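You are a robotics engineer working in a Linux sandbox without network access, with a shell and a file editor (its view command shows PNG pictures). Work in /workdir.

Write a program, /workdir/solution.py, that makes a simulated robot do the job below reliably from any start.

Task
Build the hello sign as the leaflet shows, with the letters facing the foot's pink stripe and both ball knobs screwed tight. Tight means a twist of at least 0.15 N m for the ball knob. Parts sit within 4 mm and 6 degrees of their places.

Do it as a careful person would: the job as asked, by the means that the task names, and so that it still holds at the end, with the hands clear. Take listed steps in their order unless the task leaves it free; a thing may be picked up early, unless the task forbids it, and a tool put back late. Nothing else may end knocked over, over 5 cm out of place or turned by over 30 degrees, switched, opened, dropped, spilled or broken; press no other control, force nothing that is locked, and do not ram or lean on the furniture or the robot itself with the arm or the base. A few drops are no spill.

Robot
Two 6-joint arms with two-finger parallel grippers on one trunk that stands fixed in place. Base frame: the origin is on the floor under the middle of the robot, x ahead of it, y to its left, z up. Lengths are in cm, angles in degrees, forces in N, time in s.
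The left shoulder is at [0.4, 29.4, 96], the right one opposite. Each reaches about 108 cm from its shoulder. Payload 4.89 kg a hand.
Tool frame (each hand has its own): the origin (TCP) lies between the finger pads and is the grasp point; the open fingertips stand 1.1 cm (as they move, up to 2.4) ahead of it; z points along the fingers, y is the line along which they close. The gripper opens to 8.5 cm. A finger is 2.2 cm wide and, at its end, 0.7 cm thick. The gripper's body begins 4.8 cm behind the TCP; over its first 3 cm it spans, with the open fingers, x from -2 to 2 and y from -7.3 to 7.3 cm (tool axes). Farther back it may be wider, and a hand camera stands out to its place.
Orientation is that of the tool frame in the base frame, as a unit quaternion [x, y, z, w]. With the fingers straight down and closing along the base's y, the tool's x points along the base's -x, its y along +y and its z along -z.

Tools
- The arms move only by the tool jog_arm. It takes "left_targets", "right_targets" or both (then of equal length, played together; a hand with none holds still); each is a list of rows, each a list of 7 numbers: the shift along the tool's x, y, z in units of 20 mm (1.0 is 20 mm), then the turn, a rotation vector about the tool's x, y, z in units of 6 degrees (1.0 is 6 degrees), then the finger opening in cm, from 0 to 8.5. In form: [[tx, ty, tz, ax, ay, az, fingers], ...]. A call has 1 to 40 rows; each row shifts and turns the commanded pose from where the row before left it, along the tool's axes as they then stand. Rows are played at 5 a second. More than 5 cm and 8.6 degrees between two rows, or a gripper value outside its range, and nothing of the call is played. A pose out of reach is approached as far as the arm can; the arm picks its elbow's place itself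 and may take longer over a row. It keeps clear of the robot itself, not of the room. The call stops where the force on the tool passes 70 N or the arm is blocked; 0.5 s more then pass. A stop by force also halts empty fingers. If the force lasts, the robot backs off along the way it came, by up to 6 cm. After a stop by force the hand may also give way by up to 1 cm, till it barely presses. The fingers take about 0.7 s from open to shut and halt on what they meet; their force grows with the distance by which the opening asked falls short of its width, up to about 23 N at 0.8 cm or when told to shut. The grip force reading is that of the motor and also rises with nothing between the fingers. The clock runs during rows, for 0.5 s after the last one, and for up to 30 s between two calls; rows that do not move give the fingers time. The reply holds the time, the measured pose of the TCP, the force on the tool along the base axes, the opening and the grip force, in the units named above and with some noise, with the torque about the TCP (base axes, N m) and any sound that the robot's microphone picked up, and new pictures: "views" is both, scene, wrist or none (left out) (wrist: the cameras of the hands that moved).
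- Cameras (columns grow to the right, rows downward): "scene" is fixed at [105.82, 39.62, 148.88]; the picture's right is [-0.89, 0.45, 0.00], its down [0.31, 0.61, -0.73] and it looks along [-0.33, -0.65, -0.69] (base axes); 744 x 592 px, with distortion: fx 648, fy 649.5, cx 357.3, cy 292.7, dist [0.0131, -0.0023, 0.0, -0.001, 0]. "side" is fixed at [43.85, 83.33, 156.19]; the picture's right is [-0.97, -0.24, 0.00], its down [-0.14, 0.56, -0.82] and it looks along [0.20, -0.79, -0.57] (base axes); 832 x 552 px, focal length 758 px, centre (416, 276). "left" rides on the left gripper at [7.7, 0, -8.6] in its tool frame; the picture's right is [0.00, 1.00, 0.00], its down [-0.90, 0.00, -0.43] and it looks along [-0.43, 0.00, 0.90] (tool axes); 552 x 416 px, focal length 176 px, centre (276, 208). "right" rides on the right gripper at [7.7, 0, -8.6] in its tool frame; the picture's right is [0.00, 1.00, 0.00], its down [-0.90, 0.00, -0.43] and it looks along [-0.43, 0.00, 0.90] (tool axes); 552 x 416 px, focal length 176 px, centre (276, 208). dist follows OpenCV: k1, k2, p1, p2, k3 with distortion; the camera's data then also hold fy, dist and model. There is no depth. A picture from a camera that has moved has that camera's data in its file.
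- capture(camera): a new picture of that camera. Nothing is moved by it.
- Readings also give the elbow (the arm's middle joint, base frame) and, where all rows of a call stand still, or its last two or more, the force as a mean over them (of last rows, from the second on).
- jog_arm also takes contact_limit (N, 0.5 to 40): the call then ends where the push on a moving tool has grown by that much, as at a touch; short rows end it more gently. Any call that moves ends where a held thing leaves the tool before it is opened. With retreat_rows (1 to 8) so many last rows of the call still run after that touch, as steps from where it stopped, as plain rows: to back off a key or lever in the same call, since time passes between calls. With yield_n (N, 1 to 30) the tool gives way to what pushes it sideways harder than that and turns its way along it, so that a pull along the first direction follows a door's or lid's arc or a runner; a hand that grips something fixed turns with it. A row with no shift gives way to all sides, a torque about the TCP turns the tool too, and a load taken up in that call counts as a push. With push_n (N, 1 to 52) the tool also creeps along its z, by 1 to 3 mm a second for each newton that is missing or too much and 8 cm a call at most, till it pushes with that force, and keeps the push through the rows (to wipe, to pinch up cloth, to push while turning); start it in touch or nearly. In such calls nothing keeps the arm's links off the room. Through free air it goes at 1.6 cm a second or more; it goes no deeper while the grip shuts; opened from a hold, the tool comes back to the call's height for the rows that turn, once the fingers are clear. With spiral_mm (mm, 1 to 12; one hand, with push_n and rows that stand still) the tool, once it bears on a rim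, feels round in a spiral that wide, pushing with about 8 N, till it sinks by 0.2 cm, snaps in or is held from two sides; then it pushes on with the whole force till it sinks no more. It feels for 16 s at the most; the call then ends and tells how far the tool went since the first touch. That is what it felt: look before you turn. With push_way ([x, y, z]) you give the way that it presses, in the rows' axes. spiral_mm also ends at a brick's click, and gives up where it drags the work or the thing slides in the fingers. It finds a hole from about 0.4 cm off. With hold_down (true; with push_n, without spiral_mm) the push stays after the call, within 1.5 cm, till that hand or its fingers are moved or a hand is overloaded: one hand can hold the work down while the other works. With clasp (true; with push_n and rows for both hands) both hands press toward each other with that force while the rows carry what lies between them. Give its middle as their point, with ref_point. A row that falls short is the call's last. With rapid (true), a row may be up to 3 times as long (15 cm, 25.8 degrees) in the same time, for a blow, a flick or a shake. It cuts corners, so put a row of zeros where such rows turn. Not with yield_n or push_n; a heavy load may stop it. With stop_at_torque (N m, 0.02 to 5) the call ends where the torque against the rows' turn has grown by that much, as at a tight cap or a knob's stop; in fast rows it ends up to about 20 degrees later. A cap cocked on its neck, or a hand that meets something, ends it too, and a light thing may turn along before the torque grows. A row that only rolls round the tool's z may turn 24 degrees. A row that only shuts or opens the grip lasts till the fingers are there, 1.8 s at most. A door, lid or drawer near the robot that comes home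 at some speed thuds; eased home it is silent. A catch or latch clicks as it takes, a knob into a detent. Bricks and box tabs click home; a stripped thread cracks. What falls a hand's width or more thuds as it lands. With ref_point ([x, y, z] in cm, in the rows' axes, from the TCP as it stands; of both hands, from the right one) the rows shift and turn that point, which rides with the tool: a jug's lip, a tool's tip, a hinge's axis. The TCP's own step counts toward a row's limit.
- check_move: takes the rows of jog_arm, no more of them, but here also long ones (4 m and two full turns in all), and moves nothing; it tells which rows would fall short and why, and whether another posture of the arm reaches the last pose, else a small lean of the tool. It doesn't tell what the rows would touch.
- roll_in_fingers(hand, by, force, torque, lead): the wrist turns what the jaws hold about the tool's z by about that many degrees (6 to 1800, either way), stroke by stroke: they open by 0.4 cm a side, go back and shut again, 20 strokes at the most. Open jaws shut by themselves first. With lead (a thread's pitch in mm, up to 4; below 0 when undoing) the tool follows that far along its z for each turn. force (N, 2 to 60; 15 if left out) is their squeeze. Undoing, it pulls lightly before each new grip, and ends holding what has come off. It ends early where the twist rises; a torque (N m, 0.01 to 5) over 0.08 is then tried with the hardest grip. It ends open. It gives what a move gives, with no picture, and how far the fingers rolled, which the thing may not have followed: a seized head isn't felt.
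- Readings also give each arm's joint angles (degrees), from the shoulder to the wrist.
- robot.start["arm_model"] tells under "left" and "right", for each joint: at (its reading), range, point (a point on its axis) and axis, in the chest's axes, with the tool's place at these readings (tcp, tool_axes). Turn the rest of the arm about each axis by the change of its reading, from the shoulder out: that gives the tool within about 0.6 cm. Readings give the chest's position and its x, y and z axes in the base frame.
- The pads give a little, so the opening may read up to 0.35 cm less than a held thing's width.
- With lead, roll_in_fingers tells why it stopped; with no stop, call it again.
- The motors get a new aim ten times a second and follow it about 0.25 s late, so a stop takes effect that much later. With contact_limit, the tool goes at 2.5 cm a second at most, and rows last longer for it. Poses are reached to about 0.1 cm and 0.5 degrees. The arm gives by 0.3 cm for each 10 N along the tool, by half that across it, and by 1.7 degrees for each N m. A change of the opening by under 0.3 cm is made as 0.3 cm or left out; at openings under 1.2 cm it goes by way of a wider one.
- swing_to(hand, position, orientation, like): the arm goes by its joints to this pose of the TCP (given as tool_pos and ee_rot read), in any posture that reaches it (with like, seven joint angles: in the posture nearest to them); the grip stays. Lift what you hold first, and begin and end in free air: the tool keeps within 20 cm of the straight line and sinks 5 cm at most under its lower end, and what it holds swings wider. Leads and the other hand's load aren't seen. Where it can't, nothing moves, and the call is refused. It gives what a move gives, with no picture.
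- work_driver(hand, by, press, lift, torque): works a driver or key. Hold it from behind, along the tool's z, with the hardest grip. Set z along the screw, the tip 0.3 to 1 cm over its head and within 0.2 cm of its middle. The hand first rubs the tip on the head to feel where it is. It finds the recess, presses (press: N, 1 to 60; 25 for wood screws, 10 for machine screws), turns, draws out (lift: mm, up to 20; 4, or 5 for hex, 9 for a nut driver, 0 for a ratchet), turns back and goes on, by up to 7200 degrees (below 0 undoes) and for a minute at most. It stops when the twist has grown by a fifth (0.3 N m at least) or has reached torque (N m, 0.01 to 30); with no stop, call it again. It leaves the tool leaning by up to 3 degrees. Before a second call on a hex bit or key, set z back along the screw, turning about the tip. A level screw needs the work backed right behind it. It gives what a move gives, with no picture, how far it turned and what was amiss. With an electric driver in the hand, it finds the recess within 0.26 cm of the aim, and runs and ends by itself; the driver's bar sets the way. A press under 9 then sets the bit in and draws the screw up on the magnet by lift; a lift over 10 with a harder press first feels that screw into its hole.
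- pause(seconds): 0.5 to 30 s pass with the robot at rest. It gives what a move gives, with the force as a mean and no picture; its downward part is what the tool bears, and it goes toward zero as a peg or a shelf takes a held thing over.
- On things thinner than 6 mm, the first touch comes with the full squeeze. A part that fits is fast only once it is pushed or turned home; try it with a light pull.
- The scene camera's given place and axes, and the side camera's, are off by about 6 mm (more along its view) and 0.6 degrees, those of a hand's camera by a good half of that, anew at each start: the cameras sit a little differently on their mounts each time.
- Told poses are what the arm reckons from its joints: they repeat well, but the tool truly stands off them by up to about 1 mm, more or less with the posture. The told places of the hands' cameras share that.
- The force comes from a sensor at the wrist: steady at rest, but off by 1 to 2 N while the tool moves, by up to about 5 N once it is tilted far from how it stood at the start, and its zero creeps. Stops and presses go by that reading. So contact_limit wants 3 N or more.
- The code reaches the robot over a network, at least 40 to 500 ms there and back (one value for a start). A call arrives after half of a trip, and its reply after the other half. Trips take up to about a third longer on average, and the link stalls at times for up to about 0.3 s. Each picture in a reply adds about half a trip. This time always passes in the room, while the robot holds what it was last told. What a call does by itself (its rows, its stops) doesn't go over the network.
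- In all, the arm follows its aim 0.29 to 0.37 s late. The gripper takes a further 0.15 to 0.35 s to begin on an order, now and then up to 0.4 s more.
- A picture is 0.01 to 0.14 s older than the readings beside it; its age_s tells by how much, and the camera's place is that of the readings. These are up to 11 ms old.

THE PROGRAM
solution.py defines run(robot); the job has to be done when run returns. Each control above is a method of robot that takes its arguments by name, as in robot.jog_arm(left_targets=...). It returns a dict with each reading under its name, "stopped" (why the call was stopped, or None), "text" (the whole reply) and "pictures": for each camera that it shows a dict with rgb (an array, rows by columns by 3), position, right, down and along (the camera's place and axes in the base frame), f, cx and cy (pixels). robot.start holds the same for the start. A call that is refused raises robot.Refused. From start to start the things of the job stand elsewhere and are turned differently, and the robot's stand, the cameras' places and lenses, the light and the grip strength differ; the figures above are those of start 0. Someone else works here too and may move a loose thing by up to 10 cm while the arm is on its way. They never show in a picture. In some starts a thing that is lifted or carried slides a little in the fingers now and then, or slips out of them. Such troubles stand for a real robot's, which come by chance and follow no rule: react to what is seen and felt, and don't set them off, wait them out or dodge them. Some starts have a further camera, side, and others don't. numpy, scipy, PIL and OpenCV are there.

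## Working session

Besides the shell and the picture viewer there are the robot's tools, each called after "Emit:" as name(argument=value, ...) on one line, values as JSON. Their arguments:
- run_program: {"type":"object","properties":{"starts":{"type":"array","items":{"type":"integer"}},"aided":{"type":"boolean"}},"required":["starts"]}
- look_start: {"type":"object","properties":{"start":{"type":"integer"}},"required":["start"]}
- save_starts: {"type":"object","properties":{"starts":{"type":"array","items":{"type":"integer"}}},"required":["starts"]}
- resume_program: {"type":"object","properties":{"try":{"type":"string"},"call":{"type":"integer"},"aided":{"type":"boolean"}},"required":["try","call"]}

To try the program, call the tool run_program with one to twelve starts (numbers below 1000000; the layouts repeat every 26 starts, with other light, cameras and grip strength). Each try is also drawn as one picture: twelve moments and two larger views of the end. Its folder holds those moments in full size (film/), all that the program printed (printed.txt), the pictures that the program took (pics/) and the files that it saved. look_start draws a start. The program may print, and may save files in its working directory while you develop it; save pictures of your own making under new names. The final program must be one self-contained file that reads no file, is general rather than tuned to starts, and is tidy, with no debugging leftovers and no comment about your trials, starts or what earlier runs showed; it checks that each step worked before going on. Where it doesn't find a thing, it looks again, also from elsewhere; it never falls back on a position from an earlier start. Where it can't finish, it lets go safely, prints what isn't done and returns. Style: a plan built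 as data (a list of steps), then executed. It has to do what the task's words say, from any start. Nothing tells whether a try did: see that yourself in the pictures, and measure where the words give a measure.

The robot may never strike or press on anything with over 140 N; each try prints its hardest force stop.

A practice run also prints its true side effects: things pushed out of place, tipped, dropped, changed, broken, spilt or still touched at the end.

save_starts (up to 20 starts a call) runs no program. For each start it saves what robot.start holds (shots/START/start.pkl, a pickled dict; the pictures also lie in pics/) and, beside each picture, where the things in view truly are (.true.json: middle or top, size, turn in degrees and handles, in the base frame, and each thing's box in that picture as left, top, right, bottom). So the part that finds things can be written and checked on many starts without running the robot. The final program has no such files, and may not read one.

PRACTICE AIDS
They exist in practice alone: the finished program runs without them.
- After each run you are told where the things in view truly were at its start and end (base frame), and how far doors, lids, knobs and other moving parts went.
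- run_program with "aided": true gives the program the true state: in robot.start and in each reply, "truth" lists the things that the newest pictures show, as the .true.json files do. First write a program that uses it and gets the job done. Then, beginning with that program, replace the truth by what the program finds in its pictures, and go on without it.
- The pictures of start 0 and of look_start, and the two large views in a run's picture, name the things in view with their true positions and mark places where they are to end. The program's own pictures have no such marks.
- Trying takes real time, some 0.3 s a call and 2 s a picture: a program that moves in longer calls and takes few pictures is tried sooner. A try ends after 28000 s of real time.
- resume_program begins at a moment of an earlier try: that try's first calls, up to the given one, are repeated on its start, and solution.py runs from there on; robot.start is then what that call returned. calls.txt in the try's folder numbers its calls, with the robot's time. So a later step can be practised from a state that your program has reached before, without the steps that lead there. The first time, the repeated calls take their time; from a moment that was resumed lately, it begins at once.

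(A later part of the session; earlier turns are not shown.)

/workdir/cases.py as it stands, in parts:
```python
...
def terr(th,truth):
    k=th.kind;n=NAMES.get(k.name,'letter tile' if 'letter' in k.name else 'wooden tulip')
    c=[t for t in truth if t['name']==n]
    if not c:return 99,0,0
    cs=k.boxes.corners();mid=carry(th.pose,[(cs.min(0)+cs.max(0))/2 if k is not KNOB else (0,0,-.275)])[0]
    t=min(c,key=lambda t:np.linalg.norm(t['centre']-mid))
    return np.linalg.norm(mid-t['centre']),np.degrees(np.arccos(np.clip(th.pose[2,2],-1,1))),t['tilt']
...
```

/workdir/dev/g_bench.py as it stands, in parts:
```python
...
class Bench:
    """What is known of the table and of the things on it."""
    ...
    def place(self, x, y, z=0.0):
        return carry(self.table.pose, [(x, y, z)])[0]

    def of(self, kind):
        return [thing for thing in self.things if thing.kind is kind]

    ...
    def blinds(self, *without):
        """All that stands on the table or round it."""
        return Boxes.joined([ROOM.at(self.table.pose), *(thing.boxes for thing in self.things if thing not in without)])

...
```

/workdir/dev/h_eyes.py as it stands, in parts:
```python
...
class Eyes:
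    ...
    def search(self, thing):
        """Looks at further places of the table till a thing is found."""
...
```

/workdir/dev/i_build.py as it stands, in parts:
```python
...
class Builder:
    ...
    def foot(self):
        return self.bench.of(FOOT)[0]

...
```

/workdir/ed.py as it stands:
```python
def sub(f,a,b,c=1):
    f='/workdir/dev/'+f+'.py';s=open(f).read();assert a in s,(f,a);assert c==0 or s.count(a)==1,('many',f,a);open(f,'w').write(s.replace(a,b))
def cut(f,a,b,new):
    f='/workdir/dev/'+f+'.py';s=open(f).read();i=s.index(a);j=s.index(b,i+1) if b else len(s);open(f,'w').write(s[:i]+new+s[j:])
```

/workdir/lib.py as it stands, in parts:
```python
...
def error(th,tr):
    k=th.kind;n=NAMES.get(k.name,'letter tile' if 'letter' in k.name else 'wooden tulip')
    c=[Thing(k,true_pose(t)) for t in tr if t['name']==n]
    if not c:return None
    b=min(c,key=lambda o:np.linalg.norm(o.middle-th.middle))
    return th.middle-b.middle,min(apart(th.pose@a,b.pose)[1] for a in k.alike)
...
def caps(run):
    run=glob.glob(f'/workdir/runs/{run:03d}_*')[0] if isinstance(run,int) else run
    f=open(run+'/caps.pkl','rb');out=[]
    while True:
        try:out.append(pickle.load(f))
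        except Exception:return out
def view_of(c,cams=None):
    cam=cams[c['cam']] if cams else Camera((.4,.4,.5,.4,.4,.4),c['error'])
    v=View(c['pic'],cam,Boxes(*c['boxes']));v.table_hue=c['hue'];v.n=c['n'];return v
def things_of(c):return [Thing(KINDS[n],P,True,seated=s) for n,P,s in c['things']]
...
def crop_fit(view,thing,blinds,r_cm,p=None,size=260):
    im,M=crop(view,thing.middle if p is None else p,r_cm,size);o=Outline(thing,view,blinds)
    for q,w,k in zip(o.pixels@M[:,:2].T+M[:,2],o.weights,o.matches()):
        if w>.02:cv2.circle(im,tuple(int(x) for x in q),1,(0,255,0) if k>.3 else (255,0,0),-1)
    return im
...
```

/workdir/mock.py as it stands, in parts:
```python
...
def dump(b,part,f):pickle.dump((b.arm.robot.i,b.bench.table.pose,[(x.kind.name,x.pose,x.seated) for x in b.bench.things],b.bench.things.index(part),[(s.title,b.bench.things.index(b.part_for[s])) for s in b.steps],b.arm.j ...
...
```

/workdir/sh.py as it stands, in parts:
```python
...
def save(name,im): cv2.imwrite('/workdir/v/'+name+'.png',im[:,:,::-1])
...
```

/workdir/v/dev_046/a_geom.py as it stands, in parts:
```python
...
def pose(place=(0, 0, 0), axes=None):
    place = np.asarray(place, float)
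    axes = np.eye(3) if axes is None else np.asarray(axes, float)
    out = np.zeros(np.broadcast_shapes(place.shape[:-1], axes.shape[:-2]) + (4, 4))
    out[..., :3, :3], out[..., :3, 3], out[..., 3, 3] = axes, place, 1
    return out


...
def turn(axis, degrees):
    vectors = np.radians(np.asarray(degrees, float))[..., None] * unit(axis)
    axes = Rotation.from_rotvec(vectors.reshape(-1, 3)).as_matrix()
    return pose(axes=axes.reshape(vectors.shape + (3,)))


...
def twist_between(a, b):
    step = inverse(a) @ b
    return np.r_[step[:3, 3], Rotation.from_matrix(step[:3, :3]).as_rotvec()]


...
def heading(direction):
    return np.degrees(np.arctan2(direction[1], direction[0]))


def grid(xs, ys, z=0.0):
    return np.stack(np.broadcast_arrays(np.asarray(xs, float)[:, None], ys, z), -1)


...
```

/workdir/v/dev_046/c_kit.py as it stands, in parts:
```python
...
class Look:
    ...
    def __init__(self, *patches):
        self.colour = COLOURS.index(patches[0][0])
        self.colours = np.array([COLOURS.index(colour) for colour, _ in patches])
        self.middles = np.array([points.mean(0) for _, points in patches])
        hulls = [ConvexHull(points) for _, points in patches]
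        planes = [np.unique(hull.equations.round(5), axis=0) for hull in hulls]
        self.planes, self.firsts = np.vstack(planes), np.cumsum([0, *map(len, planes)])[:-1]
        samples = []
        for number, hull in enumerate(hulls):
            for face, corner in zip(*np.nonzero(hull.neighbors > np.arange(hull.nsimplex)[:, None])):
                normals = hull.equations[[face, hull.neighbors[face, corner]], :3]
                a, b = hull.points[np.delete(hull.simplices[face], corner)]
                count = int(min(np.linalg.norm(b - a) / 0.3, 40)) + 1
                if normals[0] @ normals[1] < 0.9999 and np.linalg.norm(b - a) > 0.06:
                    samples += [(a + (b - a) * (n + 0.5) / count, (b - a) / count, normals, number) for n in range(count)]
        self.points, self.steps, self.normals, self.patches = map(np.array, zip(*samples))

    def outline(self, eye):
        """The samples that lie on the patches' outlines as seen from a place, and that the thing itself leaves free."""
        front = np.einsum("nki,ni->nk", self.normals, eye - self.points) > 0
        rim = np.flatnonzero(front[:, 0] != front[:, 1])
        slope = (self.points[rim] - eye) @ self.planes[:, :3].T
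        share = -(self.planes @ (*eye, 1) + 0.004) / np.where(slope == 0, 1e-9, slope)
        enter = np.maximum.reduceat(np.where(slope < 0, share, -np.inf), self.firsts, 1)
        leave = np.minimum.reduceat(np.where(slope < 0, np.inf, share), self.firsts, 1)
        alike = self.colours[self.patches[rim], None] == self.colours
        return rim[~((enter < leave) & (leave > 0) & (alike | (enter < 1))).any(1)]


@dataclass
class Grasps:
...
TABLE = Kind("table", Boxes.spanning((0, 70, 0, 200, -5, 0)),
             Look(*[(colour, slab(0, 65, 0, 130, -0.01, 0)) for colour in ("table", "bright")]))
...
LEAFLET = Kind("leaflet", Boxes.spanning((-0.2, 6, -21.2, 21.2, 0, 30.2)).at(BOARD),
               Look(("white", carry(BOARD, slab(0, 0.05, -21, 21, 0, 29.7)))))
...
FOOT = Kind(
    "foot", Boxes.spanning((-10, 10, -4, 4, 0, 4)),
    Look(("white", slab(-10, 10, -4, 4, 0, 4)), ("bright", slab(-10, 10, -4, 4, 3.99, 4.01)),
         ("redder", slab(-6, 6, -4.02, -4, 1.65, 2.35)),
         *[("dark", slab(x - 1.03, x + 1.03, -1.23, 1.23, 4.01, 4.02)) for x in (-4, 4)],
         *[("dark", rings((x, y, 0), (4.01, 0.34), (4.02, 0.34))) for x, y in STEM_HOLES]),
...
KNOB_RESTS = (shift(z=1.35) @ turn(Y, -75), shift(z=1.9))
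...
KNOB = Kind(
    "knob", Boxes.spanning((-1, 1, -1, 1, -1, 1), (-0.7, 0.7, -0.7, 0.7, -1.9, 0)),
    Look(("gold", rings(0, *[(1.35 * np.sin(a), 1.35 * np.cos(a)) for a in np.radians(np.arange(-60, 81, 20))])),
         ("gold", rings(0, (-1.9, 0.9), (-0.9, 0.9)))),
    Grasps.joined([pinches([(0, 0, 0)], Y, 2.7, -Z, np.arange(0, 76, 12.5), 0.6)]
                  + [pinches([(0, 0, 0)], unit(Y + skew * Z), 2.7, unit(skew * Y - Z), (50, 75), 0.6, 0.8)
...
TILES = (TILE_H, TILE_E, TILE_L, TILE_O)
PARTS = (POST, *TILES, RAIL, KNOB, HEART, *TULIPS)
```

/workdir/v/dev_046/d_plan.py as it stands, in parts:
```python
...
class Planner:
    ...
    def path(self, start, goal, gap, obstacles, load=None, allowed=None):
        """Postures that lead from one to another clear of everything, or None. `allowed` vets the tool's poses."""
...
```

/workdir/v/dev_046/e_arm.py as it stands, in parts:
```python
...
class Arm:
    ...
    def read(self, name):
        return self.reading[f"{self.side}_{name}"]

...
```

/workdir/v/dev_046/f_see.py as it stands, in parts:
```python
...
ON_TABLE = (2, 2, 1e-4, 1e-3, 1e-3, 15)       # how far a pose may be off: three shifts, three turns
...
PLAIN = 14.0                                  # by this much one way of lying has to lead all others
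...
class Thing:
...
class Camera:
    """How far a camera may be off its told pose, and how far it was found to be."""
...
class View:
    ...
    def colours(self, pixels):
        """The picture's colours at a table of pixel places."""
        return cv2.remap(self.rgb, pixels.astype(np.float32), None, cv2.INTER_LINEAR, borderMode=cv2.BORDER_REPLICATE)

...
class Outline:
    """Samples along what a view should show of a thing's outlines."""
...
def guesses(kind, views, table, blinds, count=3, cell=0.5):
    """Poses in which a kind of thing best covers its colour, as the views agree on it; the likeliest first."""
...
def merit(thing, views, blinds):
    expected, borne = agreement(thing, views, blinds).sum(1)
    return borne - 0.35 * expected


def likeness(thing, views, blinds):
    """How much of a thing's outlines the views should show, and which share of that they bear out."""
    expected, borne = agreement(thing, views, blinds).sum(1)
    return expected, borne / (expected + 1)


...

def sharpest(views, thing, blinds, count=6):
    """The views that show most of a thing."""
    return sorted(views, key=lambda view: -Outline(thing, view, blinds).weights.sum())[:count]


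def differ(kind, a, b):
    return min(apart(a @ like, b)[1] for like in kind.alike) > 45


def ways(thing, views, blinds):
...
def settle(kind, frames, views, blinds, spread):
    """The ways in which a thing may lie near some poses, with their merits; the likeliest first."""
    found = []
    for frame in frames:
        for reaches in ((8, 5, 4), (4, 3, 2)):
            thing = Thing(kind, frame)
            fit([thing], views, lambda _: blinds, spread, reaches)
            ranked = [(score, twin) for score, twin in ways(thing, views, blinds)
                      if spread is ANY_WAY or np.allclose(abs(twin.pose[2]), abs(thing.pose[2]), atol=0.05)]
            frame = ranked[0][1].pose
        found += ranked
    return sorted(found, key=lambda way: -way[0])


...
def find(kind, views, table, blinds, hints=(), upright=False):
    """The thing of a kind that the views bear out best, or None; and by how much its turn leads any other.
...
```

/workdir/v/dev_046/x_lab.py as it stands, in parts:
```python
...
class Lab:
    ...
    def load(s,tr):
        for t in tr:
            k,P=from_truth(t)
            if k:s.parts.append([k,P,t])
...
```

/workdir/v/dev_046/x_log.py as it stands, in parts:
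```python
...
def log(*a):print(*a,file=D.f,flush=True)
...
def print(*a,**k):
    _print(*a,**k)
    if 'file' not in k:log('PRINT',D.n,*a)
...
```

```bash
cd /workdir && cat t46.py; cat par.sh
```

```text
exec(open('lib.py').read())
import os
# survey replay on real runs
PRE=int(os.environ.get('PRE',0))
for run in sys.argv[1:]:
    C=caps('/workdir/runs/'+run)[:12];cams={c['cam']:camera_for(c['cam']) for c in C};V=[view_of(c,cams) for c in C];t0=time.time()
    tr=list({(t['name'],tuple(t['centre'])):t for c in C for t in c['truth']}.values())
    e=Eyes.__new__(Eyes);e.bench=b=Bench(Thing(TABLE,C[0]['table']));e.cameras=cams;k=[0]
    def look(*a):e.views=list(V)
    e.look=look;e.capture=lambda *a:None;info={}
    _f0=globals().setdefault('_f0',find)
    def find(kind,views,*a,**kw):
        t,l=_f0(kind,views,*a,**kw);info['last']=(l,likeness(t,views,a[1])[1] if t else 0);return t,l
    def search(thing):
        if thing.kind is FOOT and thing.pose is None:
            e.spot(thing);s0=info['last'][1];thing.pose=None
            if PRE:e.calibrate((8,6,4,3))
            e0=cams[C[0]['cam']].error*[1,1,1,57,57,57];e.spot(thing);print(run,'foot %.2f %.2f'%(s0,info['last'][1]),e0,end=' ')
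        if not e.spot(thing):print('NONE',thing.kind.name);thing.pose=shift(z=-100)
        thing.info=info['last']
    e.search=search
    if PRE:e.add=lambda t:(search(t),b.things.append(t)) if t.kind is FOOT else 1/0
    try:e.survey()
    except Exception:
        if not PRE:raise
    print(cams[C[0]['cam']].error*[1,1,1,57,57,57])
    if not PRE:print(' '.join(f"{t.kind.name.replace('letter ','')[:3]}:{t.info[0]:.0f}/{t.info[1]:.2f}/{np.abs(x[0]).max():.1f}" for t in b.things[1:] for x in [error(t,tr)] if x))
    R=[x for x in caps('/workdir/runs/'+run)[14:60] if x['cam']=='scene'][0];pts=np.array([t.middle for t in things_of(R)[1:]]);s=cams['scene'];O=[v for v in V if v.camera is s][0];got=O.project(pts)[0];s.error=R['error'];print('  scene px %.1f'%np.linalg.norm(O.project(pts)[0]-got,axis=1).max(),'%.0fs'%(time.time()-t0))
#!/bin/bash
# par.sh script args... : two halves in parallel
export OMP_NUM_THREADS=1 OPENBLAS_NUM_THREADS=1
s=$1;shift;a=("$@");n=$(( (${#a[@]}+1)/2 ))
python3 $s ${a[@]:0:$n} > v/o1_$$.txt 2>&1 & python3 $s ${a[@]:$n} > v/o2_$$.txt 2>&1; wait; cat v/o1_$$.txt v/o2_$$.txt
rm v/o?_$$.txt
```

```bash
cd /workdir && cat > t88.py <<'E'
exec(open('lib.py').read())
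import os,re
# replays find for each part on the survey's views (calibrated cameras); reference = last belief before it was first taken
out=[]
for run in sys.argv[1:]:
    C=caps('/workdir/runs/'+run);L=open(f'/workdir/runs/{run}/log.txt').read();n0=int(re.search(r'FIND (\d+) knob',L)[1]);later=[c for c in C if c['n']>n0]
    cams={}
    for c in later[:20]:cams[c['cam']]=Camera((.4,)*6,c['error'])
    S=[c for c in C if c['n']<=n0][-12:];V=[view_of(c,cams) for c in S];b=Bench(Thing(TABLE,later[0]['table']));b.things=things_of(later[0])
    tr=list({(t['name'],tuple(t['centre'])):t for c in S for t in c['truth']}.values())
    for i,t in enumerate(b.things):
        if t.kind is LEAFLET:continue
        ref=t.pose
        for c in later:
            P=c['things'][i][1]
            if c['held'] and c['held'][0]==i or np.linalg.norm(Thing(t.kind,P).middle-t.middle)>1.2:break
            ref=P
        f,lead=find(t.kind,V,b.table.pose,b.blinds(t),[],upright=t.kind in TILES)
        e=f and error(f,tr)
        out.append((run,t.kind.name,lead,f and differ(t.kind,f.pose,ref),f and np.linalg.norm(f.middle-Thing(t.kind,ref).middle),np.linalg.norm(e[0]) if e else np.nan))
pickle.dump(out,open(f"v/find_{os.environ['TAG']}_{sys.argv[1]}.pkl",'wb'))
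E
cat > t89.py <<'E'
import pickle,glob,sys,collections,numpy as np
for tag in sys.argv[1:]:
    R=sum((pickle.load(open(f,'rb')) for f in glob.glob(f'v/find_{tag}_*.pkl')),[]);S=collections.defaultdict(list)
    for r in R:S['tile' if 'letter' in r[1] else r[1].split()[-1]].append(r)
    print(tag,' '.join(f"{k}: unsure {sum(r[2]<=14 for r in v)}/{len(v)} wrong {sum(bool(r[3]) for r in v)} err {np.nanmedian([r[5] for r in v]):.2f}/{np.nanpercentile([r[5] for r in v],90):.2f};" for k,v in S.items()))
    print('  ',[(r[0][1:3]+r[0][9:],r[1],round(r[2]),r[4] and round(r[4],1)) for r in R if r[3] is None or r[3] and r[2]>8 or r[4]>.6])
E
R=$(ls runs | grep -E "^04[2-6]_" | grep -v -E "042_start14|044_|045_" | tr '\n' ' '); echo $R > v/runs.txt; time TAG=old ./par.sh t88.py $R; python3 t89.py old
```

```text
old foot: unsure 0/16 wrong 0 err 0.08/0.14; tulip: unsure 0/48 wrong 0 err 0.10/0.18; block: unsure 0/16 wrong 0 err 0.08/1.17; holder: unsure 0/16 wrong 0 err 0.07/0.16; heart: unsure 0/16 wrong 0 err 0.10/0.18; tile: unsure 7/80 wrong 3 err 0.08/0.19; post: unsure 17/32 wrong 2 err 0.07/0.18; rail: unsure 1/16 wrong 1 err 0.14/0.17; knob: unsure 15/32 wrong 4 err 0.18/0.75;
   [('432', 'post', 16, np.float64(0.0)), ('432', 'rail', 0, np.float64(1.6)), ('4657', 'tulip block', 271, np.float64(3.7)), ('4660', 'foot', 113, np.float64(1.0)), ('4217', 'knob', 6, np.float64(0.8)), ('429', 'knob', 5, np.float64(0.8)), ('4313', 'tulip block', 209, np.float64(1.8)), ('4317', 'knob', 8, np.float64(0.8))]
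real	4m26.479s
user	8m12.178s
sys	0m6.644s
```

```bash
cd /workdir && cat > e1.py <<'E'
from ed import *
sub('c_kit','''        self.planes, self.firsts = np.vstack(planes), np.cumsum([0, *map(len, planes)])[:-1]
''','''        self.planes, self.firsts = np.vstack(planes), np.cumsum([0, *map(len, planes)])[:-1]
        self.owners = np.repeat(np.arange(len(planes)), [len(own) for own in planes])
''')
cut('c_kit','        slope = (self.points[rim]','        enter =','''        alike = self.colours[self.patches[rim], None] == self.colours
        shared = alike[:, self.owners] & (self.owners < self.patches[rim, None])    # an edge of two patches counts once
        slope = (self.points[rim] - eye) @ self.planes[:, :3].T
        share = -(self.planes @ (*eye, 1) + np.where(shared, -0.004, 0.004)) / np.where(slope == 0, 1e-9, slope)
''')
sub('c_kit','''        alike = self.colours[self.patches[rim], None] == self.colours
        return rim''','''        return rim''')
cut('f_see','def sharpest(','def differ(','''def sharpest(views, thing, blinds, count=6):
    """The views that show most of a thing, no two of them from the same place."""
    best = {}
    for view in sorted(views, key=lambda view: -Outline(thing, view, blinds).weights.sum()):
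        best.setdefault(tuple(view.told[:3, 3].round()), view)
    return list(best.values())[:count]


''')
E
python3 e1.py; time TAG=new ./par.sh t88.py $(cat v/runs.txt); python3 t89.py new
```

```text
new foot: unsure 0/16 wrong 0 err 0.08/0.14; tulip: unsure 0/48 wrong 0 err 0.10/0.18; block: unsure 0/16 wrong 0 err 0.07/0.15; holder: unsure 0/16 wrong 0 err 0.08/0.16; heart: unsure 0/16 wrong 0 err 0.11/0.19; tile: unsure 4/80 wrong 2 err 0.08/0.18; post: unsure 20/32 wrong 2 err 0.07/0.18; rail: unsure 1/16 wrong 1 err 0.13/0.17; knob: unsure 16/32 wrong 3 err 0.19/0.75;
   [('432', 'post', 8, np.float64(0.0)), ('432', 'rail', 0, np.float64(1.6)), ('432', 'knob', 2, np.float64(75.2)), ('462', 'post', 16, np.float64(0.0)), ('4660', 'foot', 126, np.float64(1.0)), ('4217', 'knob', 2, np.float64(0.8)), ('429', 'knob', 2, np.float64(0.8)), ('4312', 'foot', 38, np.float64(1.3)), ('4317', 'knob', 6, np.float64(0.8))]
real	4m48.395s
user	8m58.551s
sys	0m8.538s
```

```bash
cd /workdir && cat > t90.py <<'E'
exec(open('lib.py').read())
import re
ims=[]
for run in sys.argv[1:]:
    C=caps('/workdir/runs/'+run);L=open(f'/workdir/runs/{run}/log.txt').read();n0=int(re.search(r'FIND (\d+) knob',L)[1]);later=[c for c in C if c['n']>n0]
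    cams={}
    for c in later[:20]:cams[c['cam']]=Camera((.4,)*6,c['error'])
    S=[c for c in C if c['n']<=n0][-12:];V=[view_of(c,cams) for c in S];b=Bench(Thing(TABLE,later[0]['table']));b.things=things_of(later[0])
    t=b.of(FOOT)[0];bl=b.blinds(t);f,lead=find(FOOT,V,b.table.pose,bl,[]);print(re.findall(r'FIND \d+ foot.*',L)[0]);print(twist_between(t.pose,f.pose),likeness(f,V,bl),likeness(t,V,bl))
    for g in guesses(FOOT,V,b.table.pose,bl):print('  guess',twist_between(t.pose,g))
    for v in sharpest(V,f,bl)[:4]:ims.append(crop_fit(v,f,bl,14,None,400))
sh.save('a',sh.grid(ims,4))
E
python3 t90.py 043_start12 046_start60
```

```text
FIND 33 foot 9 lead 0 like 1542 0.45 [ 68.62 -15.78  76.  ] err [0.12 0.52 0.  ] yaw -0 tilt 0/0
[ 1.31  0.   -0.    0.   -0.   -0.  ] (np.float64(2023.4652645260717), np.float64(0.49121212064400593)) (np.float64(1961.7837374077467), np.float64(0.8057606834249428))
  guess [ 1.72 -0.39 -0.    0.   -0.    0.04]
  guess [-1.81 -0.35 -0.    0.   -0.    0.04]
  guess [ 4.91 -0.07 -0.    0.   -0.    0.04]
FIND 35 foot 9 lead 49 like 1611 0.57 [ 79.51 -13.23  76.  ] err [-0.09  0.17 -0.  ] yaw 0 tilt 0/0
[-0.    0.01 -0.   -0.   -0.    0.  ] (np.float64(2365.958422119828), np.float64(0.8098723462434989)) (np.float64(2366.3392803289653), np.float64(0.8102262472835057))
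  guess [-0.47  0.87 -0.   -0.    0.   -0.05]
  guess [-3.44  0.21 -0.   -0.   -0.   -2.99]
  guess [ 2.53  1.02 -0.   -0.    0.   -0.05]
```

View /workdir/v/a.png

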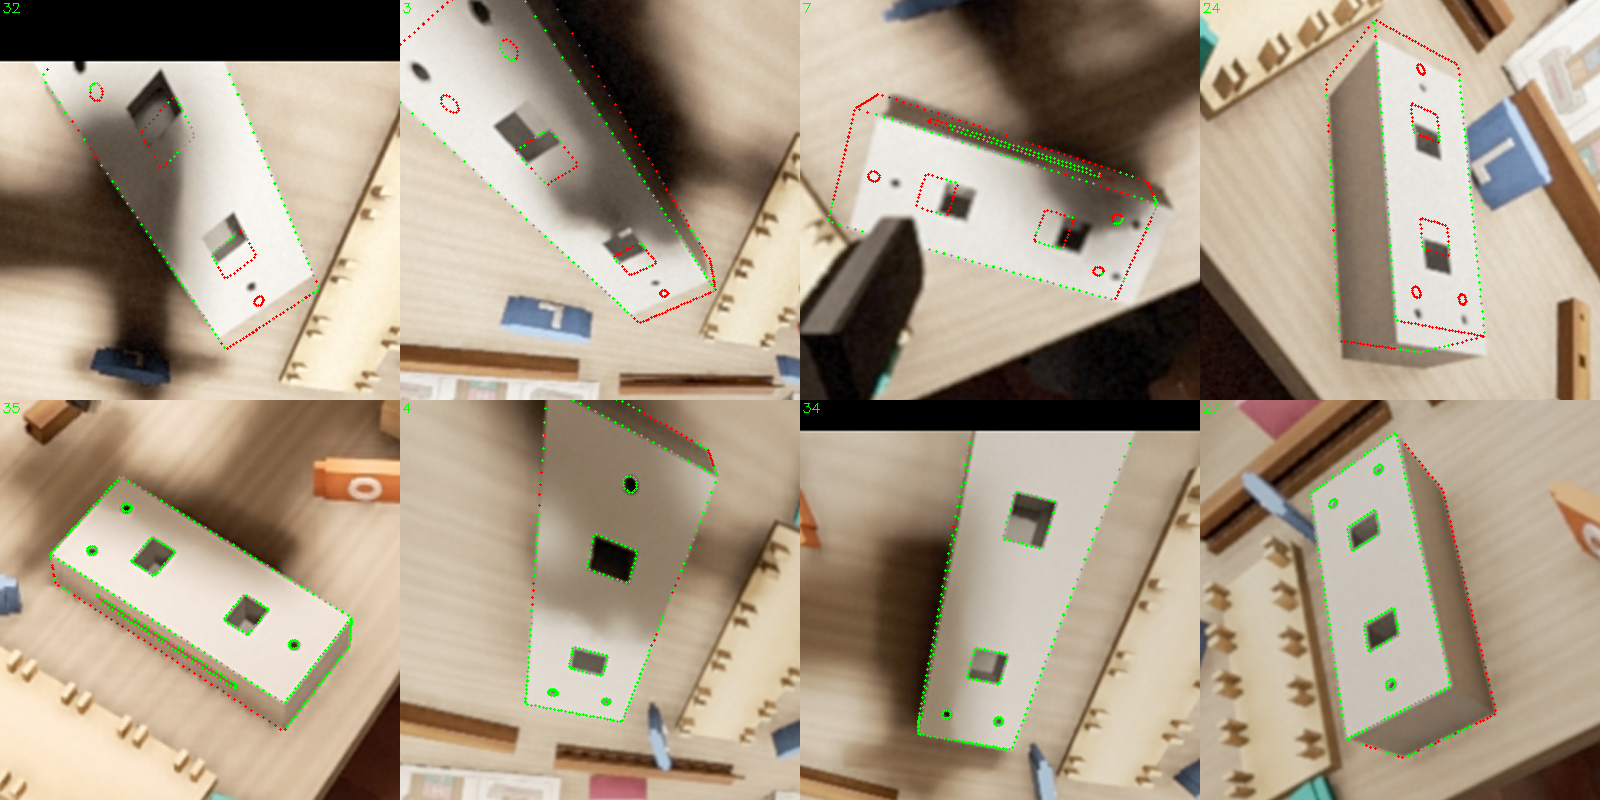

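```bash
cd /workdir && cat > e1.py <<'E'
from ed import *
sub('f_see','''        for reaches in ((8, 5, 4), (4, 3, 2)):''','''        for reaches in ((8, 5, 4) if kind in PARTS else (24, 18, 12, 8, 5), (4, 3, 2)):''')
E
python3 e1.py; sed -e "s/if t.kind is LEAFLET:continue/if t.kind is LEAFLET or t.kind in PARTS:continue/" t88.py > t88b.py; R=$(ls runs | grep -E "^0(38|4[1-6])_" | grep -v -E "042_start14|044_|045_" | tr '\n' ' '); TAG=big ./par.sh t88b.py $R; python3 t89.py big; PRE=0 ./par.sh t46.py 043_start12 046_start60 046_start57 043_start13 041_start22 038_start21 | cut -c1-330
```

```text
big foot: unsure 0/23 wrong 0 err 0.08/0.16; block: unsure 0/23 wrong 0 err 0.08/0.18; holder: unsure 0/23 wrong 0 err 0.09/0.17;
   [('387', 'foot', 94, np.float64(1.0)), ('418', 'foot', 137, np.float64(1.1)), ('4660', 'foot', 126, np.float64(1.0))]
043_start12 foot 0.73 0.73 [-0.07 -0.28  0.46 -0.72  0.11  0.12] [-0.01  0.11  0.22 -0.44 -0.02  0.  ]
foo:97/0.80/0.1 red:94/0.72/0.1 pur:65/0.60/0.1 yel:83/0.66/0.0 tul:352/0.86/0.1 til:463/0.80/0.1 hea:34/0.82/0.1 H:49/0.93/0.1 E:27/0.83/0.1 L:10/0.84/0.2 O:41/0.80/0.1 L:18/0.84/0.0 pos:18/0.92/0.1 pos:10/0.85/0.2 rai:114/0.94/0.1 kno:15/0.95/0.1 kno:3/0.76/0.6
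  scene px 0.0 53s
046_start60 foot 0.57 0.57 [ 0.04 -0.39 -0.43 -0.25 -0.19  0.03] [-0.11  0.14 -0.75  0.24 -0.07 -0.11]
foo:126/0.81/0.1 red:82/0.78/0.1 pur:91/0.79/0.2 yel:77/0.76/0.1 tul:308/0.81/0.1 til:456/0.82/0.1 hea:23/0.87/0.3 H:73/0.91/0.0 E:27/0.96/0.1 L:21/0.90/0.1 O:66/0.75/0.1 L:33/0.87/0.1 pos:16/0.90/0.1 pos:11/0.97/0.1 rai:70/0.97/0.1 kno:23/0.96/0.1 kno:20/0.93/0.0
  scene px 0.0 45s
046_start57 foot 0.83 0.83 [ 0.47  0.44  0.24 -0.19  0.16  0.  ] [ 0.32  0.68  0.01 -0.03  0.24  0.27]
foo:125/0.80/0.1 red:107/0.71/0.2 pur:103/0.73/0.2 yel:93/0.72/0.1 tul:410/0.94/0.1 til:416/0.83/0.2 hea:35/0.90/0.2 H:19/0.78/0.2 E:25/0.90/0.1 L:19/0.89/0.1 O:41/0.88/0.2 L:47/0.94/0.1 pos:12/0.97/0.1 pos:15/0.92/0.1 rai:123/0.98/0.2 kno:4/0.86/0.6 kno:8/0.98/0.2
  scene px 0.0 45s
043_start13 foot 0.71 0.71 [ 0.1  -0.81  0.01 -0.34  0.03 -0.37] [ 0.08 -0.3  -0.21  0.18  0.07 -0.46]
foo:171/0.86/0.0 red:88/0.78/0.0 pur:87/0.77/0.1 yel:127/0.80/0.0 tul:353/0.88/0.0 til:464/0.79/0.0 hea:39/0.90/0.0 H:38/0.92/0.1 E:21/0.91/0.0 L:38/0.86/0.0 O:51/0.80/0.1 L:8/0.89/0.1 pos:12/0.92/0.1 pos:27/0.88/0.0 rai:67/0.97/0.1 kno:24/0.95/0.0 kno:7/0.87/0.1
  scene px 0.0 45s
041_start22 foot 0.87 0.87 [-0.2  -0.35 -0.48  0.24  0.16 -0.38] [-0.19 -0.17 -0.89  0.25  0.2  -0.11]
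foo:112/0.90/0.2 red:188/0.78/0.1 pur:157/0.80/0.1 yel:128/0.79/0.2 tul:475/0.92/0.2 til:397/0.84/0.2 hea:95/0.87/0.1 H:42/0.85/0.2 E:26/0.82/0.1 L:31/0.89/0.1 O:44/0.90/0.1 L:13/0.94/0.1 pos:14/0.95/0.1 pos:23/0.90/0.1 rai:187/0.93/0.2 kno:24/0.97/0.4 kno:18/0.92/0.2
  scene px 0.1 51s
038_start21 foot 0.90 0.90 [ 0.07 -0.29 -0.11 -0.13 -0.45 -0.33] [ 0.03 -0.25 -0.11 -0.16 -0.54 -0.01]
foo:104/0.85/0.3 red:182/0.78/0.2 pur:132/0.82/0.3 yel:93/0.76/0.2 tul:419/0.91/0.3 til:518/0.84/0.3 hea:48/0.89/0.3 H:39/0.94/0.2 E:20/0.92/0.3 L:31/0.88/0.3 O:54/0.78/0.3 L:33/0.94/0.3 pos:7/0.95/0.3 pos:16/0.86/0.2 rai:176/0.94/0.2 kno:15/0.97/0.3 kno:17/0.86/0.6
  scene px 0.0 46s
```

```bash
cd /workdir && python3 lg.py 46_62 | cut -c1-420; grep -E "^(CARRY|FIND|REFIT).* knob" runs/046_start62/log.txt | awk '$2>440 && $2<760' | sed -e 's/  */ /g' | cut -c1-175
```

```text
== ns/046_start62
FIND 75 post 2 lead 0 like 30 0.71 [81.74 -3.79 76.2 ] [-2.16 0.11 -0. ] yaw 180 tilt 90/90
DOUBT 104 ['rail']
REFIT 457 sight_held knob True like 25 0.79 moved 0.21 1.1 -> [0.14 -0.09 0.49] yaw 55 tilt 1/71
REFIT 470 sight_held knob True like 26 0.76 moved 0.01 0.1 -> [0.1 -0.04 0.48] yaw 55 tilt 0/71
PRINT 509 screw on the left knob: the knob does not find its way in.
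PRINT 554 screw on the left knob: the knob is not in the fingers as it should be.
PRINT 893 FINAL post 0.05/0/0, post 0.05/0/0, O 0.10/0/180, L 0.00/0/0, L 0.00/0/0, E 0.00/0/0, H 0.00/0/0, rail 0.10/1/0, knob 0.05/0/0, knob 0.05/0/0, heart 0.15/1/0, yellow 0.16/0/2, red 0.17/0/2, purple 0.13/0/1
64:post~ 84:post^ 118:post 138:post~ 157:post 179:O~ 192:O~ 205:O 229:L~ 242:L 267:L 291:E~ 304:E 327:H 366:rail~ 381:rail 403:knob~ 430:knob~ 449:knob 532:knob~ 552:knob 574:knob~ 594:knob~ 615:knob 689:knob~ 714:knob~ 735:knob 763:red~ 783:purple~ 803:heart 827:yellow 849:red 871:purple
END 893 2168.2 cpu 244
FIND 444 knob 2 lead 18 like 48 0.71 [ 75.17 -21.09 75.9 ] err [0.07 0.01 0.32] yaw 128 tilt 0/75
REFIT 449 check_bench knob True like 49 0.82 moved 0.15 0.0 | err [0.07 0.01 0.32] yaw 128 tilt 0/75 -> err [ 0.22 -0. 0.32] yaw 128 tilt 0/75
CARRY 449 knob last cost 0.0 g 0 2.7 slants 0 0 wider 0.0 to [ 85.07 -28.19 100.2 ]
REFIT 457 sight_held knob True like 25 0.79 moved 0.21 1.1 | err [0.13 0.13 0.5 ] yaw 55 tilt 0/71 -> err [ 0.14 -0.09 0.49] yaw 55 tilt 1/71
REFIT 470 sight_held knob True like 26 0.76 moved 0.01 0.1 | err [ 0.1 -0.04 0.47] yaw 55 tilt 0/71 -> err [ 0.1 -0.04 0.48] yaw 55 tilt 0/71
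FIND 524 knob 3 lead 10 like 62 0.85 [ 80.66 -15.8 75.35] err [-0.04 -0.25 0.08] yaw -100 tilt 75/76
FIND 527 knob 4 lead 14 like 106 0.82 [ 80.62 -15.77 75.35] err [-0.09 -0.22 0.08] yaw -98 tilt 75/76
REFIT 532 check_bench knob True like 50 0.79 moved 0.59 0.2 | err [-0.09 -0.22 0.08] yaw -98 tilt 75/76 -> err [0.1 0.34 0.08] yaw -98 tilt 75/76
CARRY 532 knob table cost 8.4 g 8 2.7 slants 25 50 wider 0.0 to [ 81.58 -15.37 75.9 ]
FIND 546 knob 2 lead 15 like 33 0.79 [ 83.47 -15.14 75.9 ] err [-0.53 0.16 0.32] yaw 154 tilt 0/75
REFIT 552 check_bench knob True like 41 0.82 moved 0.43 0.1 | err [-0.53 0.16 0.32] yaw 154 tilt 0/75 -> err [-0.3 -0.2 0.32] yaw 154 tilt 0/75
CARRY 552 knob last cost 0.0 g 1 2.7 slants 0 0 wider 0.0 to [ 85.07 -28.14 100.2 ]
FIND 564 knob 2 lead 3 like 51 0.82 [ 74.09 -28.09 75.35] err [ 0.13 -0.23 0.08] yaw -111 tilt 75/76
FIND 567 knob 3 lead 6 like 91 0.79 [ 74.07 -28.11 75.35] err [ 0.12 -0.25 0.08] yaw -111 tilt 75/76
FIND 570 knob 4 lead 14 like 118 0.85 [ 74.13 -27.95 75.35] err [ 0.09 -0.13 0.08] yaw -92 tilt 75/76
REFIT 574 check_bench knob True like 51 0.81 moved 0.17 0.2 | err [ 0.09 -0.13 0.08] yaw -92 tilt 75/76 -> err [-0.01 0.01 0.08] yaw -92 tilt 75/76
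CARRY 574 knob table cost 9.1 g 10 2.7 slants 12 63 wider 0.0 to [ 81.58 -15.37 75.9 ]
FIND 587 knob 2 lead 9 like 35 0.93 [ 83.58 -15.48 75.35] err [ 0.04 0.07 -0.02] yaw 83 tilt 75/75
FIND 589 knob 3 lead 20 like 70 0.96 [ 83.59 -15.49 75.35] err [ 0.05 0.05 -0.02] yaw 84 tilt 75/75
REFIT 594 check_bench knob True like 29 0.97 moved 0.00 0.1 | err [ 0.05 0.05 -0.02] yaw 84 tilt 75/75 -> err [ 0.05 0.05 -0.02] yaw 84 tilt 75/75
CARRY 594 knob table cost 8.4 g 8 2.7 slants 25 50 wider 0.0 to [ 81.58 -15.37 75.9 ]
FIND 607 knob 2 lead 2 like 36 0.97 [ 81.77 -15.24 75.9 ] err [0.17 0.06 0.02] yaw 63 tilt 0/0
FIND 610 knob 3 lead 25 like 76 0.99 [ 81.72 -15.28 75.9 ] err [0.12 0.02 0.02] yaw 66 tilt 0/0
REFIT 615 check_bench knob True like 44 0.98 moved 0.01 0.0 | err [0.12 0.02 0.02] yaw 66 tilt 0/0 -> err [0.13 0.01 0.02] yaw 66 tilt 0/0
CARRY 615 knob last cost 0.0 g 0 2.7 slants 0 0 wider 0.0 to [ 85.07 -28.14 100.2 ]
REFIT 623 sight_held knob True like 27 0.70 moved 0.04 0.0 | err [ 0.11 -0.01 0.07] yaw -84 tilt 0/1 -> err [ 0.14 -0.01 0.04] yaw -84 tilt 0/1
REFIT 636 confirm knob True like 37 0.92 moved 0.03 0.1 | err [0.07 0.01 0.03] yaw -71 tilt 0/0 -> err [0.05 0.02 0.05] yaw -71 tilt 0/0
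FIND 651 knob 2 lead 1 like 42 0.81 [ 86.23 -59.91 75.35] err [-0.18 -0.52 -0.12] yaw 3 tilt 75/127
FIND 654 knob 3 lead 3 like 74 0.80 [ 86.36 -59.77 75.35] err [-0.04 -0.41 -0.12] yaw -4 tilt 75/127
FIND 656 knob 4 lead 10 like 104 0.80 [ 86.34 -59.7 75.35] err [-0.02 -0.38 -0.12] yaw -16 tilt 75/127
FIND 661 knob 5 lead 23 like 139 0.83 [ 86.4 -59.66 75.35] err [ 0.03 -0.33 -0.12] yaw -14 tilt 75/127
FIND 674 knob 2 lead 2 like 30 0.87 [ 88.67 -57.28 75.35] err [ 0.13 -0.02 -0.12] yaw -25 tilt 75/127
FIND 677 knob 3 lead 7 like 61 0.84 [ 88.65 -57.33 75.35] err [ 0.11 -0.07 -0.12] yaw -23 tilt 75/127
FIND 682 knob 4 lead 14 like 96 0.86 [ 89. -57.16 75.35] err [ 0.02 -0.16 -0.12] yaw -168 tilt 75/127
REFIT 689 check_bench knob True like 40 0.81 moved 0.15 0.0 | err [ 0.02 -0.16 -0.12] yaw -168 tilt 75/127 -> err [ 0.17 -0.17 -0.12] yaw -168 tilt 75/127
CARRY 689 knob table cost 10.1 g 18 2.7 slants 25 51 wider 0.0 to [ 81.58 -15.37 75.9 ]
FIND 706 knob 2 lead 7 like 39 0.92 [ 81.77 -15.51 75.35] err [ 0.06 -0.04 -0.02] yaw -37 tilt 75/75
FIND 709 knob 3 lead 18 like 78 0.94 [ 81.75 -15.5 75.35] err [ 0.04 -0.03 -0.02] yaw -38 tilt 75/75
REFIT 714 check_bench knob True like 36 0.96 moved 0.07 1.8 | err [ 0.04 -0.03 -0.02] yaw -38 tilt 75/75 -> err [ 0.1 -0.07 -0.02] yaw -40 tilt 75/75
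CARRY 714 knob table cost 9.5 g 13 2.7 slants 0 75 wider 0.0 to [ 73.58 -19.38 75.9 ]
FIND 727 knob 2 lead 2 like 40 0.98 [ 73.71 -19.15 75.9 ] err [ 0.11 -0.05 0.02] yaw -123 tilt 0/0
FIND 730 knob 3 lead 23 like 78 0.95 [ 73.7 -19.13 75.9 ] err [ 0.1 -0.03 0.02] yaw -127 tilt 0/0
REFIT 735 check_bench knob True like 41 0.97 moved 0.08 0.0 | err [ 0.1 -0.03 0.02] yaw -127 tilt 0/0 -> err [ 0.05 -0.1 0.02] yaw -127 tilt 0/0
CARRY 735 knob last cost 0.0 g 0 2.7 slants 0 0 wider 0.0 to [ 85.24 -36.88 100.2 ]
REFIT 743 sight_held knob True like 25 0.73 moved 0.08 0.3 | err [ 0. -0.09 -0.06] yaw 82 tilt 0/0 -> err [ 0.08 -0.09 -0.05] yaw 82 tilt 0/0
REFIT 757 confirm knob True like 36 0.88 moved 0.07 0.0 | err [0.04 0.03 0.02] yaw 90 tilt 0/0 -> err [ 0.09 -0.01 0.05] yaw 90 tilt 0/0
```

```bash
cd /workdir && cat > t91.py <<'E'
exec(open('lib.py').read())
ims=[];C=caps('/workdir/runs/046_start62')
for n,k in((444,2),(546,2),(661,5)):
    cs=[c for c in C if c['n']<=n][-k:];V=[view_of(c) for c in cs];c=cs[-1];b=Bench(Thing(TABLE,c['table']));b.things=things_of(c)
    tr=[t for c in cs for t in c['truth'] if t['name']=='ball knob'];p=[(75.2,-21,76),(83.5,-15,76),(86.4,-59.7,75.3)][len(ims)//8];t=min(b.of(KNOB),key=lambda t:np.linalg.norm(t.middle-p));bl=b.blinds(t)
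    T=min(tr,key=lambda x:np.linalg.norm(np.array(x['centre'])-p));print(T)
    f,lead=find(KNOB,V,b.table.pose,bl,[t.pose]);print(n,lead,f.pose[2,2],merit(f,V,bl),likeness(f,V,bl))
    G=guesses(KNOB,V,b.table.pose,bl);print([(g[:3,3].round(1),g[2,2].round(1)) for g in G if np.linalg.norm(g[:2,3]-p[:2])<4])
    best=settle(KNOB,[pose((*f.pose[:2,3],74))@turn(Z,a)@KNOB_RESTS[0] for a in range(0,360,90)],V,bl,ON_TABLE)[0];print('  lying',best[0],likeness(best[1],V,bl),best[1].pose[:3,3],heading(best[1].pose[:3,2]))
    for th in(f,best[1]):ims+=[crop_fit(v,th,bl,3.2,None,230) for v in (V+V)[-4:]]
sh.save('a',sh.grid(ims,8))
E
python3 t91.py
```

```text
{'name': 'ball knob', 'centre': [75.1, -21.1, 75.3], 'size': [2.7, 2.7, 3.2], 'yaw': -124.0, 'tilt': 75, 'foot_top_z': [73.4, 77.2]}
444 17.87597658430748 0.9999999999996034 17.87597658430748 (np.float64(47.52749094595584), np.float64(0.7111556303998043))
[(array([ 75.6, -21.4,  75.3]), np.float64(0.3)), (array([ 75.1, -20.9,  75.9]), np.float64(1.0))]
  lying 29.74936963377272 (np.float64(46.72676626584985), np.float64(0.9659933289846412)) [ 74.93 -20.87  75.35] 143.40417349592462
{'name': 'ball knob', 'centre': [84.0, -15.3, 75.3], 'size': [2.7, 2.7, 3.2], 'yaw': -92.0, 'tilt': 75, 'foot_top_z': [73.2, 77.3]}
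546 15.385525267353291 0.9999999999996063 15.385525267353291 (np.float64(33.15896123698337), np.float64(0.7901634219214653))
[(array([ 84.1, -15.4,  75.3]), np.float64(0.3)), (array([ 83.1, -14.9,  75.9]), np.float64(1.0))]
  lying 19.610539653392784 (np.float64(30.170061005219665), np.float64(0.9679179325368487)) [ 83.75 -15.26  75.35] 172.9191278665469
{'name': 'ball knob', 'centre': [86.6, -59.2, 75.4], 'size': [2.7, 2.7, 3.2], 'yaw': 43.0, 'tilt': 127, 'foot_top_z': [73.1, 77.7]}
661 23.16734045854065 0.2588182064004411 67.99028713288968 (np.float64(139.4199673461454), np.float64(0.8316999206825868))
[(array([ 86.6, -59.4,  75.9]), np.float64(1.0)), (array([ 86.6, -59.9,  75.3]), np.float64(0.3))]
  lying 70.60075629041103 (np.float64(133.80581212549325), np.float64(0.8711255745042601)) [ 86.9  -59.12  75.35] 78.84034890829572
```

View /workdir/v/a.png

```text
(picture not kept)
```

```bash
cd /workdir && grep -n "def find(" -A 30 dev/f_see.py | head -5; ls v/cases | wc -l; mv v/cases v/cases_old; python3 mkcases.py 42; ls v/cases | wc -l; cat > t92.py <<'E'
exec(open('cases.py').read().split("if __name__")[0])
# replay of examine: stops at the first sure answer; reports whether that one is right
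out=[]
for f in sys.argv[1:]:
    d,b,th,V=load(f)
    if os.environ.get('KIND','') not in th.kind.name or th.kind not in PARTS:continue
    t0=time.process_time();sure=False;e=(99,0,0)
    for k in d['counts']:
        t,lead=find(th.kind,V[:k],b.table.pose,b.blinds(th),[th.pose],upright=False)
        if not t:continue
        moved=np.linalg.norm(t.middle-th.middle);th.pose=t.pose;e=terr(t,d['truth'])
        if lead>PLAIN and moved<4:sure=True;break
    out.append((os.path.basename(f)[:-4],th.kind.name,sure,k,*e,time.process_time()-t0))
pickle.dump(out,open(f"v/ex_{os.environ['TAG']}_{os.path.basename(sys.argv[1])}",'wb'))
E
cat > t93.py <<'E'
import pickle,glob,sys,collections,numpy as np
for tag in sys.argv[1:]:
    R=sum((pickle.load(open(f,'rb')) for f in glob.glob(f'v/ex_{tag}_*.pkl')),[]);S=collections.defaultdict(list)
    bad=lambda r:r[4]>.55 or abs(r[5]-r[6])>8
    for r in R:S['tile' if 'letter' in r[1] else r[1].split()[-1]].append(r)
    print(tag,' '.join(f"{k}: n {len(v)} unsure {sum(not r[2] for r in v)} bad {sum(map(bad,v))} err {np.median([r[4] for r in v]):.2f} t {np.mean([r[7] for r in v]):.1f};" for k,v in S.items()))
    print('  ',', '.join(f"{r[0]} {r[1].replace('letter ','')}{'!' if r[2] else '?'}{r[3]} {r[4]:.1f} {r[5]:.0f}/{r[6]}" for r in R if bad(r)))
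E
time TAG=a ./par.sh t92.py v/cases/*.pkl; python3 t93.py a
```

```text
425:def find(kind, views, table, blinds, hints=(), upright=False):
426-    """The thing of a kind that the views bear out best, or None; and by how much its turn leads any other.
427-
428-    An `upright` thing is taken to stand on its head only if that is plain to see.
429-    """
129
215
Still running in the background as job /tmp/bash_jobs.1000/70d72646156a (pid 13777).
```

```bash
cd /workdir && tail -8 /tmp/bash_jobs.1000/70d72646156a/stdout | cut -c1-2500
```

```text
426-    """The thing of a kind that the views bear out best, or None; and by how much its turn leads any other.
427-
428-    An `upright` thing is taken to stand on its head only if that is plain to see.
429-    """
129
215
a tile: n 20 unsure 8 bad 0 err 0.13 t 4.1; knob: n 84 unsure 9 bad 5 err 0.11 t 3.3; post: n 22 unsure 8 bad 0 err 0.11 t 17.1; tulip: n 57 unsure 0 bad 3 err 0.14 t 1.2; rail: n 27 unsure 20 bad 22 err 13.58 t 18.1; heart: n 2 unsure 0 bad 0 err 0.16 t 0.4;
   043_2_373 rail?6 29.9 52/0, 043_2_400 rail?10 13.2 5/0, 043_2_421 rail?6 13.6 90/0, 043_2_444 rail?8 46.7 90/0, 043_2_472 rail?7 22.3 78/0, 043_2_499 rail?10 17.5 43/0, 043_2_522 rail?8 29.7 52/0, 043_2_545 rail?5 29.2 134/0, 043_2_569 rail?8 13.2 106/0, 043_2_594 rail?5 3.4 90/0, 043_2_616 rail?8 13.2 90/0, 043_2_632 rail!2 4.1 97/0, 043_2_656 rail?5 18.7 90/0, 043_2_677 rail?6 28.9 62/0, 043_2_697 rail?6 18.0 104/0, 043_2_718 rail?6 6.9 45/0, 043_2_738 rail?6 14.2 90/0, 043_2_765 rail?5 2.3 90/0, 043_2_790 rail?8 13.2 109/0, 043_2_81 rail?28 17.8 130/0, 043_2_825 rail?12 13.8 106/0, 043_2_836 rail!4 18.7 67/0, 043_2_87 knob?30 76.4 4/75, 043_6_758 red tulip!2 1.3 97/86, 043_6_776 red tulip!3 1.5 99/86, 043_6_815 red tulip!3 0.6 91/86, 046_62_444 knob!2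 0.3 0/75, 046_62_546 knob!2 0.7 0/75, 046_62_661 knob!5 0.4 75/127, 046_62_682 knob?4 0.2 75/127
```

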